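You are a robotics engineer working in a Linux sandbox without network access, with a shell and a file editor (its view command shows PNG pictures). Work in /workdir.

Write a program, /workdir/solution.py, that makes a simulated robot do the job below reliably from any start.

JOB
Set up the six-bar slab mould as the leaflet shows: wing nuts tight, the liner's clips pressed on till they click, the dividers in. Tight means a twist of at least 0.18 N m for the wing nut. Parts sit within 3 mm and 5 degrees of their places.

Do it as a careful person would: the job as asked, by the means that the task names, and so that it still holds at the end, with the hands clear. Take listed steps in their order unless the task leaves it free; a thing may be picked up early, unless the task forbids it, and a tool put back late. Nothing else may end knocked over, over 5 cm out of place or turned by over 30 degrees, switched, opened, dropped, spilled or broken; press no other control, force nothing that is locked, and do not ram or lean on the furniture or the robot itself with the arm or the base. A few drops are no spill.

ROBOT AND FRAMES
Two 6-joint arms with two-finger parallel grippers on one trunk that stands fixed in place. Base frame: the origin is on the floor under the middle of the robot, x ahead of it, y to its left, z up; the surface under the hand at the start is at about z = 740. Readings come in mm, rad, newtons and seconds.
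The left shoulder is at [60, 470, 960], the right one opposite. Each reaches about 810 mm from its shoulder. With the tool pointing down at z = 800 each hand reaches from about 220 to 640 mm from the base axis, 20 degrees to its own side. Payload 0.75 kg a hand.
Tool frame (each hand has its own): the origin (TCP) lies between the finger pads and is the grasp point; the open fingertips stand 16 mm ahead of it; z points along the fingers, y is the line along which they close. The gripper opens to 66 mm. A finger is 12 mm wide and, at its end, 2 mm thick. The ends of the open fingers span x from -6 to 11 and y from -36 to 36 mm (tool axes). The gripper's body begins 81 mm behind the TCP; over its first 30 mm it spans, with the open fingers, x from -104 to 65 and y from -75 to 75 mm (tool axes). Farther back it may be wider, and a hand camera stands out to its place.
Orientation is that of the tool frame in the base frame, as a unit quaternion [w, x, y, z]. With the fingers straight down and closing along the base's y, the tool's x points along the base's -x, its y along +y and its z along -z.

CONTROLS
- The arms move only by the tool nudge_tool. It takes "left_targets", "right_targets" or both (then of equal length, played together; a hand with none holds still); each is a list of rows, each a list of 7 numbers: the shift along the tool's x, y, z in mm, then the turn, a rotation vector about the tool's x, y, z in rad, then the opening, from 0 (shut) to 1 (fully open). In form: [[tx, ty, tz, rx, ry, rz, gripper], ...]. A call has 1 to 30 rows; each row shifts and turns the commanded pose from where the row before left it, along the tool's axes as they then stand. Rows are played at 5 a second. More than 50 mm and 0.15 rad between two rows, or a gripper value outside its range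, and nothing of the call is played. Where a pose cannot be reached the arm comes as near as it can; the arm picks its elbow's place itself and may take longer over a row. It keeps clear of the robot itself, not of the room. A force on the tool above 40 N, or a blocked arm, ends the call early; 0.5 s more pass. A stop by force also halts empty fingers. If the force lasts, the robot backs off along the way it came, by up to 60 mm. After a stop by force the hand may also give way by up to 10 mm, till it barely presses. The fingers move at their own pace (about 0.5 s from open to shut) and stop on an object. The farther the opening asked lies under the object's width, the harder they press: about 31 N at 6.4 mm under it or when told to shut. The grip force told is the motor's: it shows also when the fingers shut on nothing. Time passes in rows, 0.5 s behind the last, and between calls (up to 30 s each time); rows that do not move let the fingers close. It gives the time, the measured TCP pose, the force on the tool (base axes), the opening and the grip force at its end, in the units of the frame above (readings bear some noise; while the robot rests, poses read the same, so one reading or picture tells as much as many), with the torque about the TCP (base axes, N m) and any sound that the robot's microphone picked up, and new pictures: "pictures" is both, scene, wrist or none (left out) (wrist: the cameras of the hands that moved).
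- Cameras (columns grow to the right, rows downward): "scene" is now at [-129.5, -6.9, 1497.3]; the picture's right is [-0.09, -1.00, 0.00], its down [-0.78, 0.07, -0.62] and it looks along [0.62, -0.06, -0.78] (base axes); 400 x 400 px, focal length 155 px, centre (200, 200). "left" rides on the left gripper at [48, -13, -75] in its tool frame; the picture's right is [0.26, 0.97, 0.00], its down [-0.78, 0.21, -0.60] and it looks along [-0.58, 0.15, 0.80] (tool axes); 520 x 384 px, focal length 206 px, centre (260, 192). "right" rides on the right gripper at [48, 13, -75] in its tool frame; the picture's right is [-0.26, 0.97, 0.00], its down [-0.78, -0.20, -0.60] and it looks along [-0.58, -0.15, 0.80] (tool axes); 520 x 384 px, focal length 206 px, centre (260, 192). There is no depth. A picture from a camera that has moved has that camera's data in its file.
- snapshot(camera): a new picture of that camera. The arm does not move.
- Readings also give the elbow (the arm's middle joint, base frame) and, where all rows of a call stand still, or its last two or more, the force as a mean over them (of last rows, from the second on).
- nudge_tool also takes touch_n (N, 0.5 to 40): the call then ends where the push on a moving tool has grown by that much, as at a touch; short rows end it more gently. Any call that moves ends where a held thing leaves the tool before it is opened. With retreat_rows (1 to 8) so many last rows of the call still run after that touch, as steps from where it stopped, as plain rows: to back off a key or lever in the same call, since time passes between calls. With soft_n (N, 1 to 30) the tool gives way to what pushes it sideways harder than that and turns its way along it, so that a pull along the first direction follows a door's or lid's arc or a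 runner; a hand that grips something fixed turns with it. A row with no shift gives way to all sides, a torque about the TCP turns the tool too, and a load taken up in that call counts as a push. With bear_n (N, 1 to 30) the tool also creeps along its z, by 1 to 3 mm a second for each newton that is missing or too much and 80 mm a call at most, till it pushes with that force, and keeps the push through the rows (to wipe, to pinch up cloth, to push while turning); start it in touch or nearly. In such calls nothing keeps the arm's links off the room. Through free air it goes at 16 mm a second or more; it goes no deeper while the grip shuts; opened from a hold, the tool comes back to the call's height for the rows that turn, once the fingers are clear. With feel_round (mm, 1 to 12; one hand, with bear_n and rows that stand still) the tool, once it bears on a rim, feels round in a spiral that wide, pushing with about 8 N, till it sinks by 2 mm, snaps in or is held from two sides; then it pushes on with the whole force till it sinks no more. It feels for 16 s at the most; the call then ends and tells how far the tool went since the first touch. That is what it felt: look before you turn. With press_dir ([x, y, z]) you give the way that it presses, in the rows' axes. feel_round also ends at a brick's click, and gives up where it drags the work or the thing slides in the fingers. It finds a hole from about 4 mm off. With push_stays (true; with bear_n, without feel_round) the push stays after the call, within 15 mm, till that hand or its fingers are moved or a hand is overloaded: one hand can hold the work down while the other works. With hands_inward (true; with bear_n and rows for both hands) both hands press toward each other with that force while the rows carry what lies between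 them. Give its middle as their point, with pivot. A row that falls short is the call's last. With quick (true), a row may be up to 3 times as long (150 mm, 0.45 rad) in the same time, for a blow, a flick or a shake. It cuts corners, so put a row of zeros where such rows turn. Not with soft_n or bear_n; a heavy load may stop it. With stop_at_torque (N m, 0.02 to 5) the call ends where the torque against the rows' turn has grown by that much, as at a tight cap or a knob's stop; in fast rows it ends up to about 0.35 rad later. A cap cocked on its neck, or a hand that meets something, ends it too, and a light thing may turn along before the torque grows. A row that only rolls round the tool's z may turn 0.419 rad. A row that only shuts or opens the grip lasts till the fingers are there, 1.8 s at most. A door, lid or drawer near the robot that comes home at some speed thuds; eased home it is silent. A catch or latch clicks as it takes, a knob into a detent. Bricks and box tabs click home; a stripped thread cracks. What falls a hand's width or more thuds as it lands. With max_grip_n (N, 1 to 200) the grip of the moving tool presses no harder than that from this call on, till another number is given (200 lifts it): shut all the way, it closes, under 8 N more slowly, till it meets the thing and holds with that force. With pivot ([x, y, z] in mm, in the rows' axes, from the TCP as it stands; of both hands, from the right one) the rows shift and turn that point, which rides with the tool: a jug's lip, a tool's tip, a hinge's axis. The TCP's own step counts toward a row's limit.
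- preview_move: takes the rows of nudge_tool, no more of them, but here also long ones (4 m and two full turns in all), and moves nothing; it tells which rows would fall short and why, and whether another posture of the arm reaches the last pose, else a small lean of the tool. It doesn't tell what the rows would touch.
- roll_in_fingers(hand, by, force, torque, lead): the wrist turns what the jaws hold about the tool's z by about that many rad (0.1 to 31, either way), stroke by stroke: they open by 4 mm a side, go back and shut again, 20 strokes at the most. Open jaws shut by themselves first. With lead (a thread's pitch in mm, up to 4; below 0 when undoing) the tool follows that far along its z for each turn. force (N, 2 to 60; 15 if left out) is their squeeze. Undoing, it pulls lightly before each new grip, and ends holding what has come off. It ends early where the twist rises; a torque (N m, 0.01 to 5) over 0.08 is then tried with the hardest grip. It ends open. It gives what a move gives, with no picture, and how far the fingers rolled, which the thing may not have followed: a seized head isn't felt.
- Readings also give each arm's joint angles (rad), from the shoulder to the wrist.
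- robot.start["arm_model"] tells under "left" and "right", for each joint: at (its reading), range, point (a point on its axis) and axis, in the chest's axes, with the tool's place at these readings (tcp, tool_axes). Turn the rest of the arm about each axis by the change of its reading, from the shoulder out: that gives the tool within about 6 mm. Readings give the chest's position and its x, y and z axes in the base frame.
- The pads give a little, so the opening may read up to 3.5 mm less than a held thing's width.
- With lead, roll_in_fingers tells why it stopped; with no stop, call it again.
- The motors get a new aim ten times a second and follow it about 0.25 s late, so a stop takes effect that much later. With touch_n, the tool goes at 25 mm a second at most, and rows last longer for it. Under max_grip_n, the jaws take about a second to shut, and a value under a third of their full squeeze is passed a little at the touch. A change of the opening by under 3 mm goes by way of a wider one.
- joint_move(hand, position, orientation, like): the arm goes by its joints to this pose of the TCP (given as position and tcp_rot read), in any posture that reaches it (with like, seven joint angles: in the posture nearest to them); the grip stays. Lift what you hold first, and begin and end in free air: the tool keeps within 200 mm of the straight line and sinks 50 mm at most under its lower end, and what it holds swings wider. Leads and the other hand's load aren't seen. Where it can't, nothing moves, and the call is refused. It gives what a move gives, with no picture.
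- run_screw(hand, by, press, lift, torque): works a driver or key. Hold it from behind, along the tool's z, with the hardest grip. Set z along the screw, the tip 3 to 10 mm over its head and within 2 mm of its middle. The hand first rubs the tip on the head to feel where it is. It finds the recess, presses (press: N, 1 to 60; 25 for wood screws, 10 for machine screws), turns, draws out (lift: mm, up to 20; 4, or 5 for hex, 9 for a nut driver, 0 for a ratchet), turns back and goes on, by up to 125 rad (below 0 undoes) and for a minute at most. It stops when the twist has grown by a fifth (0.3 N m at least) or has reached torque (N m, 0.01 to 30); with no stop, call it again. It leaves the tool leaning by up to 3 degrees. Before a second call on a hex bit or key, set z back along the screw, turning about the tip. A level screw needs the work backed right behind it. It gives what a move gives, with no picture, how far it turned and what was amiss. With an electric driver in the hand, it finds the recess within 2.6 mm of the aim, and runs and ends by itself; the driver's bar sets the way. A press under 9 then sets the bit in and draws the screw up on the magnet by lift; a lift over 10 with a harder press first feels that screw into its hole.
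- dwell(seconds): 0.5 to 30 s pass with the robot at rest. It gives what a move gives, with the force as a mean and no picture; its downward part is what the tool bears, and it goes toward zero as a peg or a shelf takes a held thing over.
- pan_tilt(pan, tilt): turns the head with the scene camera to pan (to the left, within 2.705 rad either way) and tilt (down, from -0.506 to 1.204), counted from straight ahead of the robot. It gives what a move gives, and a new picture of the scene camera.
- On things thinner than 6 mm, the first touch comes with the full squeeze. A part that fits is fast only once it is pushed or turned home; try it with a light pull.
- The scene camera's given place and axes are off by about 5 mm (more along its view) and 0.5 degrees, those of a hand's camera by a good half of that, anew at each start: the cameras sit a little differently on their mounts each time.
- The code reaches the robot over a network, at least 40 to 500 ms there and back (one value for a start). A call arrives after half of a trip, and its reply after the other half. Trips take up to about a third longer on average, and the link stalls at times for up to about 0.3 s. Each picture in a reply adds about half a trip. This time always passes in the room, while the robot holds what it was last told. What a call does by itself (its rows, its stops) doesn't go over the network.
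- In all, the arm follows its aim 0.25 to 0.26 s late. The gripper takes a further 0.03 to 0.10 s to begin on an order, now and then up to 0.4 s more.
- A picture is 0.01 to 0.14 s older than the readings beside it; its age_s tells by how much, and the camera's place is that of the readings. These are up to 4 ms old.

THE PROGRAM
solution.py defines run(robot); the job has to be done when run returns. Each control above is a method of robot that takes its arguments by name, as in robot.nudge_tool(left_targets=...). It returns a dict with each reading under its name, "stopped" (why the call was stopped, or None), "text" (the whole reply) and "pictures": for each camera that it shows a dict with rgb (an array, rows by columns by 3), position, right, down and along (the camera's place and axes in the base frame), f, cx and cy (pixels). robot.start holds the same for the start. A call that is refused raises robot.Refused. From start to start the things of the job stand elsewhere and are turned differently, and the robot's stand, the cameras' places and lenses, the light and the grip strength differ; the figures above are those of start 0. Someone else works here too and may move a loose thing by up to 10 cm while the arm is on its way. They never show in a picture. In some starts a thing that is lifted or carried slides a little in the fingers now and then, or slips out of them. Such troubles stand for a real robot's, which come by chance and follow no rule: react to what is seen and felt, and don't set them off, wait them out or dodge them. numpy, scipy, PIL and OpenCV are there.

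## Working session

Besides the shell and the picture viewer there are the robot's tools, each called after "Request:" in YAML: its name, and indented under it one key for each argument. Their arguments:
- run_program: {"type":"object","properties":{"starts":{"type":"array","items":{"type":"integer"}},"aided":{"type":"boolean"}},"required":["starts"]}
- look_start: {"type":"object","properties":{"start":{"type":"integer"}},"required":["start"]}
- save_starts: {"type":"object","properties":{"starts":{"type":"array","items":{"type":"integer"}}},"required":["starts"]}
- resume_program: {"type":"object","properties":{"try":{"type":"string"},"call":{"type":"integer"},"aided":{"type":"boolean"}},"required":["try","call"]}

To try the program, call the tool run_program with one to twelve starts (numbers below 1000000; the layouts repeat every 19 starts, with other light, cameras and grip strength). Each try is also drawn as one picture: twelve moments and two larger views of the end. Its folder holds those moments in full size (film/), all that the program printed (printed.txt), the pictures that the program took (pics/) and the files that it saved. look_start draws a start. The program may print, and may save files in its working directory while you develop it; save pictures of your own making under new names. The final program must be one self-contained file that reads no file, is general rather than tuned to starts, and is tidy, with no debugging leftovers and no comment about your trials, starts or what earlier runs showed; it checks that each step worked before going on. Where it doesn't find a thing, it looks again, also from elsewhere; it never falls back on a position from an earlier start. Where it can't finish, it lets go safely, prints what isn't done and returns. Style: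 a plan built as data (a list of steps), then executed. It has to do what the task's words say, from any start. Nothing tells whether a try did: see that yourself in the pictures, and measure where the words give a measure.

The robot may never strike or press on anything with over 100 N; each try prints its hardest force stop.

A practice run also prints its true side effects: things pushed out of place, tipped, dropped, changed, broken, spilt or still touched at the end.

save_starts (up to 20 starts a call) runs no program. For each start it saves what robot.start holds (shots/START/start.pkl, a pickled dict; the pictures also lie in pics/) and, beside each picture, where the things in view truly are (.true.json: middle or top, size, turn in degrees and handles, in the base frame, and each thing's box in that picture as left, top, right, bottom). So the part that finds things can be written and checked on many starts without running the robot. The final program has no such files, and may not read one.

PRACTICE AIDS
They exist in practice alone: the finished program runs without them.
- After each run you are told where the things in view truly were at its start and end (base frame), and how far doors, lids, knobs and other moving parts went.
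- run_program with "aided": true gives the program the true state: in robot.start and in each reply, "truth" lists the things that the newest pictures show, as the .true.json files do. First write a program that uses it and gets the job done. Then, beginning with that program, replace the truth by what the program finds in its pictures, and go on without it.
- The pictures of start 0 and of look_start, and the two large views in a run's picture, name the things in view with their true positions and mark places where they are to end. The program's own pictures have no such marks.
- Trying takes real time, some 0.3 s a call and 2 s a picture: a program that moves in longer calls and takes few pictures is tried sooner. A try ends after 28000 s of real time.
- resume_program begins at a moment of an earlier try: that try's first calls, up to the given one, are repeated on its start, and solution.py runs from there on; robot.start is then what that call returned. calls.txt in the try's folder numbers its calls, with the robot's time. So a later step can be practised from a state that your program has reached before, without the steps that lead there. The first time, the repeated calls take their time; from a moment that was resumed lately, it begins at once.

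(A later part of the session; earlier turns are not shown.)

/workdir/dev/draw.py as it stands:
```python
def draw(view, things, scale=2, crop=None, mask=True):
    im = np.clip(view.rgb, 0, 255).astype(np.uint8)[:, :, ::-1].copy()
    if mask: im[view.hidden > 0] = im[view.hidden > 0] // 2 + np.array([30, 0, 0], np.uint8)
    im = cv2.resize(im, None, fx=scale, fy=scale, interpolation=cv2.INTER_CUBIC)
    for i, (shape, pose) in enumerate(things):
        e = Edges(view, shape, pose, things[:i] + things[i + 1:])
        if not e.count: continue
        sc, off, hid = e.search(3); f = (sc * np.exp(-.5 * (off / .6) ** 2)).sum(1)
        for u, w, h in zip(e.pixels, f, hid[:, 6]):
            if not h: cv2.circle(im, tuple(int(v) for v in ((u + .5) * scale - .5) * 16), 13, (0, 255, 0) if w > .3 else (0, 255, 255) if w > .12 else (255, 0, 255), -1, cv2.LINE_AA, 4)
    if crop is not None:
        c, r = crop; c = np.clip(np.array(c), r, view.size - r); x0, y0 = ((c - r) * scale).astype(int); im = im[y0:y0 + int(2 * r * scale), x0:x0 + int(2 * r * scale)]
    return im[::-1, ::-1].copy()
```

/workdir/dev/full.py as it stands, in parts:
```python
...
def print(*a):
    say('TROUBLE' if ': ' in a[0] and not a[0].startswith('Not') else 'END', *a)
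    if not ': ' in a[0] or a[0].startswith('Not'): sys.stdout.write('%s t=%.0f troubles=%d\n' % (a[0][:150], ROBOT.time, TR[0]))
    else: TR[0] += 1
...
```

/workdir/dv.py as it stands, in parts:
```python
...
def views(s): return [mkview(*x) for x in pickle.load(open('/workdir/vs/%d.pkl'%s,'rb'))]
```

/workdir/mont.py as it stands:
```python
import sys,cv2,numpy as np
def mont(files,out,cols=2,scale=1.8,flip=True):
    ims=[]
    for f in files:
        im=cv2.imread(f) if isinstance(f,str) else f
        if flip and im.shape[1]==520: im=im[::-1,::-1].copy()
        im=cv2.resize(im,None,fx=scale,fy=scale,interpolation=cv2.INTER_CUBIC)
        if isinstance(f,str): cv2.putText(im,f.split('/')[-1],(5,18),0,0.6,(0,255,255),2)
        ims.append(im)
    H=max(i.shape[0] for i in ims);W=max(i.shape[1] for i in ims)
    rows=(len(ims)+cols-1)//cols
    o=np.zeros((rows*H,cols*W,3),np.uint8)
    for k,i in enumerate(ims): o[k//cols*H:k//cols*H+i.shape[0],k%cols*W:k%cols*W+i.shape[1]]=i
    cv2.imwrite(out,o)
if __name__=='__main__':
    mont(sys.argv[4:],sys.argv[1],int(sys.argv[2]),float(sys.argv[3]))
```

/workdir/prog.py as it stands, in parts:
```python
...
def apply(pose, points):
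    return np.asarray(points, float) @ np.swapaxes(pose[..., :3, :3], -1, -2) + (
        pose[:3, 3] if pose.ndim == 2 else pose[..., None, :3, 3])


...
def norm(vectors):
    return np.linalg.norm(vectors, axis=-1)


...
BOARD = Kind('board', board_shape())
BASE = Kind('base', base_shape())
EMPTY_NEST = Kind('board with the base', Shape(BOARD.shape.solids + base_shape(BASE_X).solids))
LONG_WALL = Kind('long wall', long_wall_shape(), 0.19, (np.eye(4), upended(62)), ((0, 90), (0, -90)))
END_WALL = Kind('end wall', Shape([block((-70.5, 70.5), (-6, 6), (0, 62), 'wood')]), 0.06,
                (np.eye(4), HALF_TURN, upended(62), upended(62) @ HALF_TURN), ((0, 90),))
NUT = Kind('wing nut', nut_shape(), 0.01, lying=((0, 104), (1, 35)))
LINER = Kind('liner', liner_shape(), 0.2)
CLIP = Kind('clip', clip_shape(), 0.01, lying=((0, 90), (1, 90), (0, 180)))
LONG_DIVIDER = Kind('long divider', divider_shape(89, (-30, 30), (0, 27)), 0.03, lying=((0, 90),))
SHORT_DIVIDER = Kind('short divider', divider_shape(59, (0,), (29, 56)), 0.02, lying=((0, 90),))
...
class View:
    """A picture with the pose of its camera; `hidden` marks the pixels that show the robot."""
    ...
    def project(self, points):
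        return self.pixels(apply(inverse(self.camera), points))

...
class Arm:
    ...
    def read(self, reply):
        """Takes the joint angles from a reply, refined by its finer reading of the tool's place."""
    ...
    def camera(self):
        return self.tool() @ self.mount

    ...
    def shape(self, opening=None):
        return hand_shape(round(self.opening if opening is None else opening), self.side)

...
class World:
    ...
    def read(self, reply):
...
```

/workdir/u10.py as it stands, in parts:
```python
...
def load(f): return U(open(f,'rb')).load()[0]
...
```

View /workdir/runs/036_start15/film.png

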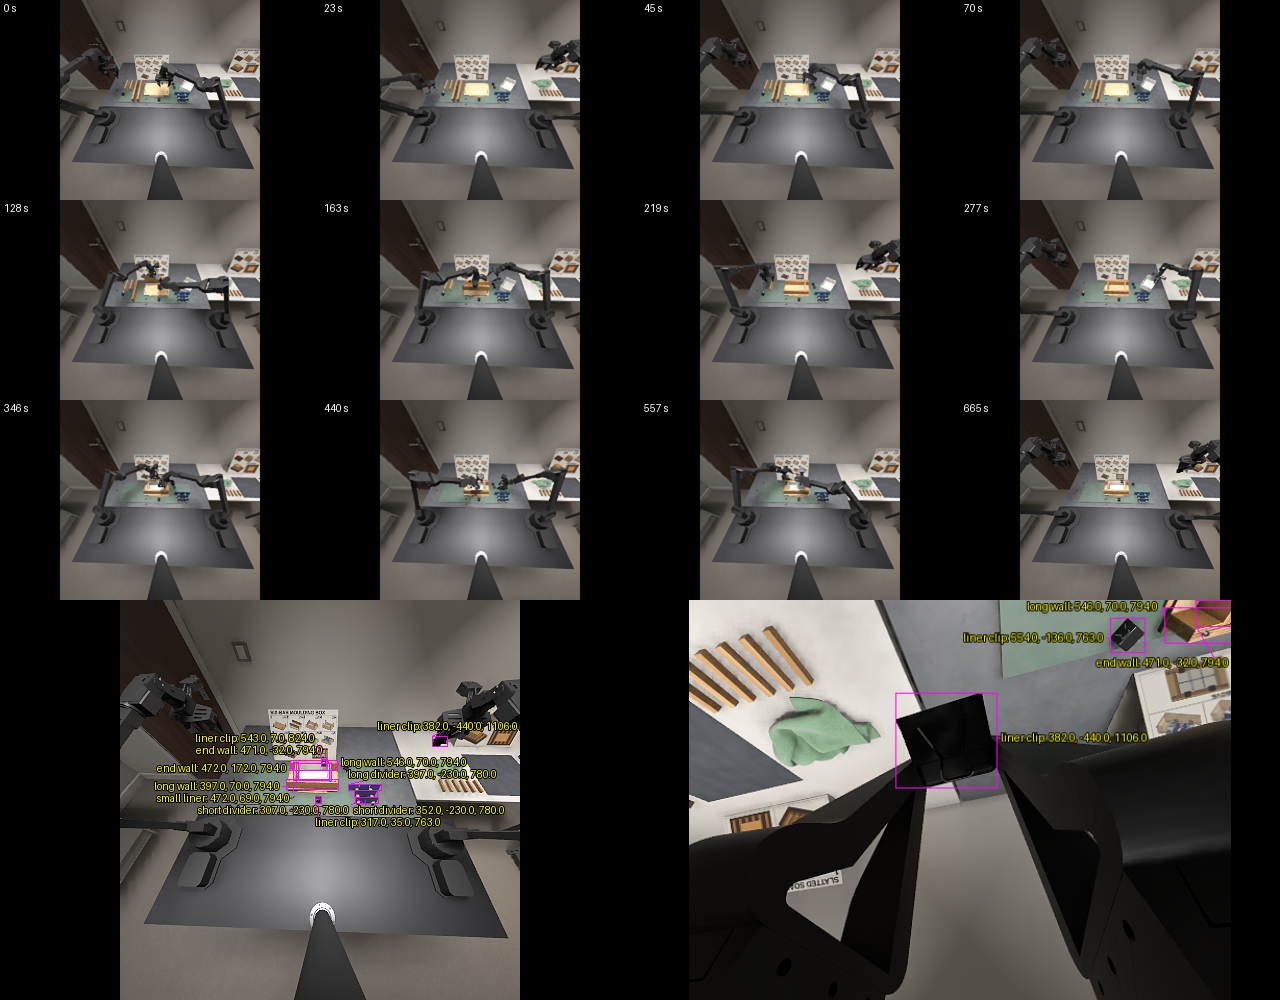

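```bash
cd /workdir && grep -v found runs/036_start9/log.txt | grep -v 'stroke.*False' | cut -c1-170 | sed 's/np.float64//g;s/array//g' | awk '/near left wing/{p=1} p' | head -150;  ls runs/036_start15/pics | awk -F_ '$1>=124 && $1<=170' | grep png | tr '\n' ' '
```

```text
STEP start the near left wing nut [144 345s cpu 68]
  [146 358s] inspect (89.33024134546696, ([-43., 354.,   9.]), (135.0), (1.0)) (([-43., 354.,   9.]), -45.0, 0)
  [150 369s] took wing nut left w 12.6 11.8 True lean 0.8 [-1.2 0.9 -0.8]
  [151 370s] approach left early 0.0 lean 0.9 cost 0.0
  [154 378s] align [0. 0.5 0.1] [0. 0.5 0.1] 0
  [157 384s] pull 2.3 93.2
STEP tighten the near left wing nut [161 389s cpu 81]
  [161 389s] fork left 0.0
  [162 391s] nut 85.6 149 [-0.5 0.1 7.4] 84.8 (([-34., 128.,  91.]), -95.0, 0)
   !! 189 nudge_tool stopped in row 19 (left hand): the torque grew by the amount asked; the commanded pose is now the measured one
  [189 483s] stroke 0.0 16.4 True -77.5 [-0. 0.2 -0.1] [ 3.6 14.9 -4. ]
  [191 486s] wring -3.0 -83.1
  [192 487s] wring -5.3 -88.7
  [193 489s] wring -6.3 -94.4
  [194 490s] wring -7.7 -100.2
  [195 491s] wring -9.0 -105.8
  [196 493s] wring -8.1 -111.6
  [197 494s] wring -9.0 -117.5
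  [198 496s] wring -14.8 -122.9
  [201 501s] nut 84.7 145 [0.6 0.9 1.2] 114.8 (([-34., 128.,  86.]), -65.0, 0)
TROUBLE tighten the near left wing nut: the wing nut is not tight yet
STEP tighten the near left wing nut [203 504s cpu 82]
  [203 504s] fork left 0.0
  [204 507s] nut 89.8 141 [-1.1 0.2 3.7] 114.6 (([-34., 128.,  86.]), -65.0, 0)
   !! 207 nudge_tool stopped in row 7 (left hand): the torque grew by the amount asked; the commanded pose is now the measured one
  [207 513s] stroke 1.2 11.1 True -80.3 [ 0.7 0.5 -0.3] [ 3.5 14.6 -4.5]
  [209 516s] wring -5.2 -85.6
  [210 518s] wring -11.2 -91.4
  [211 519s] wring -9.8 -97.3
  [212 520s] wring -11.7 -102.8
  [213 522s] wring -4.4 -108.8
  [214 523s] wring -11.8 -114.4
  [215 525s] wring -11.2 -120.1
  [216 526s] wring -12.0 -125.7
  [219 531s] nut 85.9 149 [0.4 0.7 1.1] 114.7 (([-35., 128.,  86.]), -67.0, 0)
TROUBLE tighten the near left wing nut: the wing nut is not tight yet
STEP tighten the near left wing nut [219 531s cpu 83]
  [219 531s] fork left 0.0
  [220 535s] nut 87.8 147 [-1.3 0.2 4.2] 113.1 (([-35., 128.,  86.]), -67.0, 0)
   !! 223 nudge_tool stopped in row 8 (left hand): the torque grew by the amount asked; the commanded pose is now the measured one
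  [223 542s] stroke 1.1 -23.2 True -107.9 [-0.4 0.1 0.3] [-0.4 3. -2.2]
  [225 545s] wring -12.5 -113.4
  [226 546s] wring -22.8 -118.6
  [227 548s] wring -25.3 -124.6
  [228 550s] wring -31.3 -130.3
  [229 551s] wring -35.5 -135.9
  [230 552s] wring -25.5 -141.7
  [231 554s] wring -30.5 -147.3
  [232 555s] wring -30.2 -153.2
  [235 560s] nut 85.0 121 [0.6 0.2 0.7] 79.9 (([-35., 128.,  86.]), -101.0, 0)
TROUBLE tighten the near left wing nut: the wing nut is not tight yet
STEP tighten the near left wing nut [235 560s cpu 85]
  [235 560s] fork left 0.0
  [236 564s] nut 85.7 154 [-1. 0.3 3.5] 79.5 (([-35., 128.,  86.]), -101.0, 0)
   !! 239 nudge_tool stopped in row 7 (left hand): the torque grew by the amount asked; the commanded pose is now the measured one
  [239 571s] stroke 0.7 6.2 True 63.7 [-0.8 -0.1 0.4] [ 3.1 3.2 -1.8]
  [241 574s] wring -21.2 58.3
  [242 575s] wring -43.4 53.3
  [245 580s] nut 86.8 141 [-0.5 -0.3 0.9] -110.9 (([-35., 128.,  86.]), -111.0, 0)
STEP start the near right wing nut [245 580s cpu 86]
  [247 590s] inspect (91.58495277217432, ([103., 479.,  -0.]), (56.0), (0.0)) (([103., 479.,   0.]), 57.0, 0)
  [251 602s] took wing nut left w 12.6 11.2 True lean 42.1 [ 0.8 -0. 1.1]
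  [252 603s] jump left wing nut 46.2 19 88.5 27 [ 2.24 0.03 -2.3 0.01 -0.08 0.01]
  [252 603s] approach left early 0.0 lean 35.6 cost 0.3
  [255 614s] jump left wing nut 49.0 58 67.5 79 [-2.4 -0.16 -3.68 -0. 0. -0.01]
  [257 618s] align [ 1.6 -1.7 1.7] [1.6 1.7 1.9] 1
  [260 625s] pull 13.9 88.1
  [261 628s] jump right wing nut 48.4 21 68.8 25 [-3.67 0.07 3.97 0. 0.18 0. ]
  [263 631s] jump right wing nut 35.2 39 84.7 42 [ 1.71 0.01 3.05 -0. -0.08 0. ]
  [264 634s] jump left wing nut 47.2 49 68.8 62 [-0.48 -0.09 -1.71 -0. 0.07 0. ]
  [265 634s] jump right wing nut 61.5 37 87.5 36 [ 0.65 -0.03 1.18 -0. -0.11 0. ]
  [267 636s] align [0.1 0. 0.9] [0.2 0.1 1. ] 0
  [270 643s] pull 1.3 91.7
STEP tighten the near right wing nut [274 648s cpu 97]
  [274 648s] fork right 0.0
  [276 656s] nut 84.2 149 [-0.8 0.2 6.9] -62.8 (([ -35., -127.,   92.]), -62.0, 0)
   !! 303 nudge_tool stopped in row 11 (right hand): the torque grew by the amount asked; the commanded pose is now the measured one
  [303 747s] stroke 0.0 -32.8 True -4.0 [ 0.6 -1.1 0.1] [ 0.9 1.9 -1.6]
  [305 750s] wring -6.8 1.6
  [306 752s] wring -41.9 6.9
  [307 753s] wring -59.9 12.1
  [310 758s] nut 68.1 148 [-0.9 0.2 0.6] 79.6 (([ -35., -127.,   86.]), -101.0, 0)
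STEP start the far left wing nut [310 758s cpu 99]
  [312 767s] inspect (88.21070579971926, ([-83., 147.,   9.]), (90.0), (0.0)) (([-83., 147.,   9.]), 90.0, 0)
TROUBLE start the far left wing nut: the fingers do not get round the wing nut
STEP start the far left wing nut [317 779s cpu 104]
  [318 784s] jump left wing nut 65.3 128 83.6 130 [-0.97 -0.25 0.87 0. 0.04 0.09]
  [321 790s] took wing nut left w 12.6 11.8 True lean 33.2 [-0. 0.6 -0.4]
  [322 791s] approach left early 7.0 lean 30.1 cost 0.4
  [325 802s] align [ 0. -0.3 0.8] [0.1 0.4 0.8] 0
  [328 808s] pull 0.5 92.1
STEP tighten the far left wing nut [332 813s cpu 107]
  [332 813s] fork left 14.0
  [333 816s] nut 94.3 151 [-0.6 0.7 7.5] 102.4 (([113., 129.,  91.]), 102.0, 0)
   !! 337 nudge_tool stopped in row 3 (left hand): the held thing left the tool; the commanded pose is now the measured one
      play 337 left 14 e [    0.    10.   -10.    -3.     7. -3625.] w 19.5 [0.52 0.91 0.85 0.05 1.11 1.95]
TROUBLE tighten the far left wing nut: the left arm was stopped: stopped in row 3 (left hand): the held thing left the tool; the commanded pose is now the measured one
STEP tighten the far left wing nut [340 826s cpu 108]
  [340 826s] fork left 14.0
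  [341 829s] nut 84.9 160 [-0.4 0.5 7.1] 81.3 (([113., 129.,  91.]), 81.0, 0)
   !! 366 nudge_tool stopped in row 19 (left hand): the torque grew by the amount asked; the commanded pose is now the measured one
  [366 917s] stroke 0.0 -24.6 True -91.8 [ 0.4 0.5 -1. ] [ 0.1 -1.8 -1. ]
  [368 919s] wring -10.0 -97.5
  [369 921s] wring -45.4 -102.4
  [372 925s] nut 80.8 97 [0.3 0.3 3.9] 104.9 (([113., 129.,  86.]), 97.0, 0)
TROUBLE tighten the far left wing nut: the wing nut is not tight yet
STEP tighten the far left wing nut [372 925s cpu 109]
  [372 925s] fork left 14.0
  [373 929s] nut 88.8 151 [-0.1 0.5 1.3] -83.4 (([113., 129.,  86.]), 97.0, 0)
   !! 376 nudge_tool stopped in row 3 (left hand): the torque grew by the amount asked; the commanded pose is now the measured one
  [376 935s] stroke 3.9 -28.8 True -107.9 [-0.1 -0.7 0.9] [-1.4 -3.3 0.8]
  [378 938s] wring -43.7 -112.6
  [381 943s] nut 79.4 84 [0.7 0.3 0.2] 88.3 (([114., 129.,  86.]), 88.0, 0)
STEP start the far right wing nut [381 943s cpu 110]
  [383 950s] inspect (81.86684220205973, ([-171.,  312.,   -3.]), (-107.0), (118.0)) (([-171.,  312.,   -3.]), -107.0, 118)
  [387 960s] took wing nut left w 35 33.4 False lean 13.3 [-0.4 0.7 -0.9]
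TROUBLE start the far right wing nut: no wing nut can be brought to its place
STEP start the far right wing nut [388 962s cpu 115]
TROUBLE start the far right wing nut: no wing nut can be brought to its place
STEP start the far right wing nut [388 962s cpu 116]
TROUBLE start the far right wing nut: no wing nut can be brought to its place
STEP start the far right wing nut [388 962s cpu 117]
TROUBLE start the far right wing nut: no wing nut can be brought to its place
END Not done: start the far right wing nut, tighten the far right wing nut, put in the liner, press on the far right clip, press on the far left clip, press on the near r
124_left.png 125_right.png 127_left.png 128_right.png 134_left.png 135_right.png 136_right.png 139_right.png 142_right.png 143_right.png 144_right.png 145_right.png 147_right.png 153_right.png 154_left.png 155_left.png 156_left.png 158_left.png 161_left.png 162_left.png 163_left.png 166_left.png 168_left.png 
```

```bash
cd /workdir && export OMP_NUM_THREADS=1 && cat > vv.py <<'E'
"""offline access to the views of a run"""
from dv import *
from PIL import Image
import json
KL=[BOARD, BASE, EMPTY_NEST, LONG_WALL, END_WALL, NUT, LINER, CLIP, LONG_DIVIDER, SHORT_DIVIDER]
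def records(run):
    d=glob.glob('/workdir/runs/%s*'%run)[0]; f=open(d+'/views.pkl','rb'); R=[]
    try:
        while 1: R.append(pickle.load(f))
    except EOFError: pass
    P=sorted(glob.glob(d+'/pics/*.png'),key=lambda p:int(os.path.basename(p).split('_')[0])); P=[p for p in P if 'scene' not in p and int(os.path.basename(p).split('_')[0])>0]
    assert len(P)>=len(R),(len(P),len(R))
    return [r+(p,) for r,p in zip(R,P)]
def mk(r):
    call,name,cam,f,tint,hid,parts,tool,op,p=r
    v=View(dict(rgb=np.array(Image.open(p).convert('RGB')),f=f,cx=260,cy=192),cam); v.tones-=tint; v.hidden=np.unpackbits(hid)[:384*520].reshape(384,520).astype(np.float32)
    return v,[(KL[k],T,h,g) for k,T,h,g in parts]
def at(R,call): return min(R,key=lambda r:abs(r[0]-call))
def crop(v,things,pt,rad,scale,gamma=1):
    c=v.project(pt[None])[0]; old=v.rgb; v.rgb=255*(old/255)**gamma; im=draw(v,things,scale,(c,rad),mask=False); raw=draw(v,[],scale,(c,rad),mask=False); v.rgb=old; return raw,im
E
cat > u15.py <<'E'
from vv import *
R=records('036_start15'); print(len(R),[(r[0],r[1][0],os.path.basename(r[-1])) for r in R if 122<r[0]<170][:8])
out=[]
for c in (124,125,132,144,153,161):
    v,P=mk(at(R,c)); th=[(k.shape,T) for k,T,_,_ in P]
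    cl=min([T for k,T,h,g in P if k is CLIP],key=lambda T:norm(T[:3,3]-v.camera[:3,3])); pt=apply(cl,CLIP.shape.centre); d=norm(pt-v.camera[:3,3])
    rad=int(32*206/d); out.append([cv2.resize(i,(400,400)) for i in crop(v,th,pt,rad,200/rad,0.55)])
cv2.imwrite('v/m.png',np.vstack([np.hstack(out[i]+out[i+1]) for i in (0,2,4)]))
E
python3 u15.py; grep -n "^def draw\|^exec\|^from\|^import" dv.py
```

```text
204 [(123, 'r', '153_right.png'), (124, 'l', '154_left.png'), (125, 'l', '155_left.png'), (126, 'l', '156_left.png'), (127, 'l', '158_left.png'), (130, 'l', '161_left.png'), (131, 'l', '162_left.png'), (132, 'l', '163_left.png')]
2:from prog import *
3:import os, prog, pickle, time, glob, sys
4:from mont import mont
7:exec(open('/workdir/dev/draw.py').read())
```

View /workdir/v/m.png

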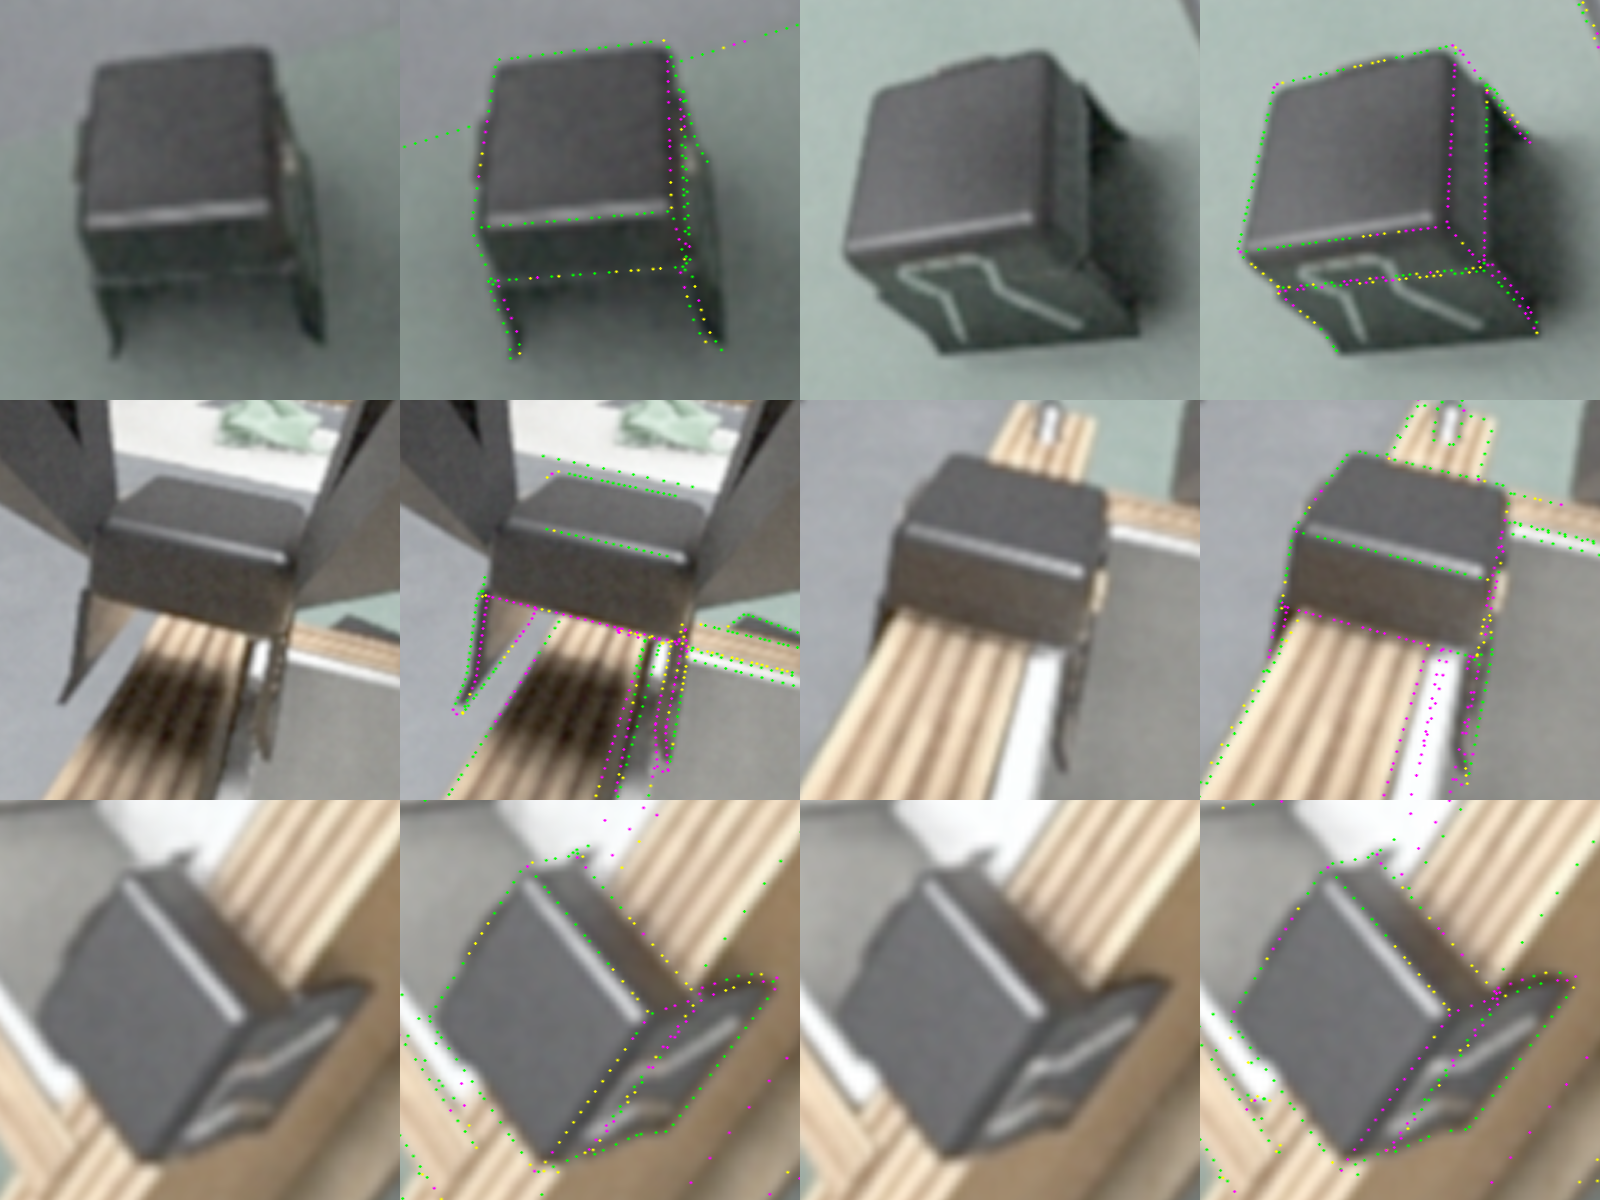

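```bash
cd /workdir && ls start0 start0/pics runs/036_start15/film; python3 -c "
import json,glob
for f in glob.glob('shots/15/pics/*true.json')[:1]: print(open(f).read()[:900])
"; ls v | head -50; ls looks* 2>/dev/null | head; grep -n "heard" runs/036*/log.txt runs/035*/log.txt | cut -c1-150
```

```text
runs/036_start15/film:
00_0s.png
01_23s.png
02_45s.png
03_70s.png
04_128s.png
05_163s.png
06_219s.png
07_277s.png
08_346s.png
09_440s.png
10_557s.png
11_665s.png

start0:
pics

start0/pics:
000_left.json
000_left.png
000_right.json
000_right.png
000_scene.json
000_scene.png
{"time_s": 0.0, "things": [{"name": "long wall", "centre": [432.0, 265.0, 780.0], "size": [290.0, 18.0, 62.0], "yaw": 0.0, "tilt": 0, "foot_top_z": [749.0, 811.0], "box": [153, 159, 166, 204]}, {"name": "end wall", "centre": [502.0, 380.0, 780.0], "size": [141.0, 12.0, 62.0], "yaw": 0.0, "tilt": 0, "foot_top_z": [749.0, 811.0], "box": [138, 160, 148, 183]}, {"name": "long wall", "centre": [432.0, 320.0, 780.0], "size": [290.0, 18.0, 62.0], "yaw": 0.0, "tilt": 0, "foot_top_z": [749.0, 811.0], "box": [142, 159, 158, 204]}, {"name": "end wall", "centre": [502.0, 440.0, 780.0], "size": [141.0, 12.0, 62.0], "yaw": 0.0, "tilt": 0, "foot_top_z": [749.0, 811.0], "box": [128, 159, 140, 183]}, {"name": "small liner", "centre": [525.0, -317.0, 780.0], "size": [188.0, 128.0, 62.0], "yaw": 147.0, "tilt": 0, "foot_top_z": [749.0, 811.0], "box": [239, 160, 268, 185]}, {"name": "long divider", "centre":
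a.png
b.png
m.png
runs/036_start15/log.txt:78:   !! 149 nudge_tool heard: snap
runs/035_start2/log.txt:21:   !! 34 joint_move heard: thud
```

Request:
look_start:
  start: 15

```text
time: 0.0
left_position: [366.1, 428.1, 1037.6]
left_tcp_rot: [-0.008, 0.0, 1.0, 0.002]
left_force: [0.8, 0.1, 0.0]
left_ft_torque: [0.0, 0.01, 0.01]
left_grip_width: 65.9
left_grip_force: 0.1
left_joint angles: [0.136, -0.152, 0.0, 1.817, 0.0, 1.494, 0.136]
left_elbow: [72.8, 468.0, 1266.0]
right_position: [350.1, -15.9, 958.6]
right_tcp_rot: [-0.007, -0.004, 1.0, -0.01]
right_force: [0.5, 0.5, 0.5]
right_ft_torque: [-0.01, 0.02, 0.03]
right_grip_width: 65.9
right_grip_force: 0.1
right_joint angles: [1.002, 0.73, 0.0, 0.792, 0.002, 1.644, 0.993]
right_elbow: [192.0, -263.9, 1144.1]
chest position: [0.0, -0.0, 959.9]
chest axes: [[1.0, 0.0, 0.0], [0.0, 1.0, 0.0], [0.0, 0.0, 1.0]]
head pan, tilt: [0.031, 1.023]
pictures: runs/037_start15/pics/000_scene.png, runs/037_start15/pics/000_right.png, runs/037_start15/pics/000_left.png
```

```bash
cd /workdir; wc -l src/*.py
```

```text
    97 src/a_geometry.py
   201 src/b_shapes.py
   218 src/c_vision.py
   116 src/d_arm.py
   222 src/e_world.py
   208 src/f_moves.py
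   264 src/g_find.py
   292 src/h_plan.py
   470 src/i_skills.py
    56 src/j_job.py
  2144 total
```

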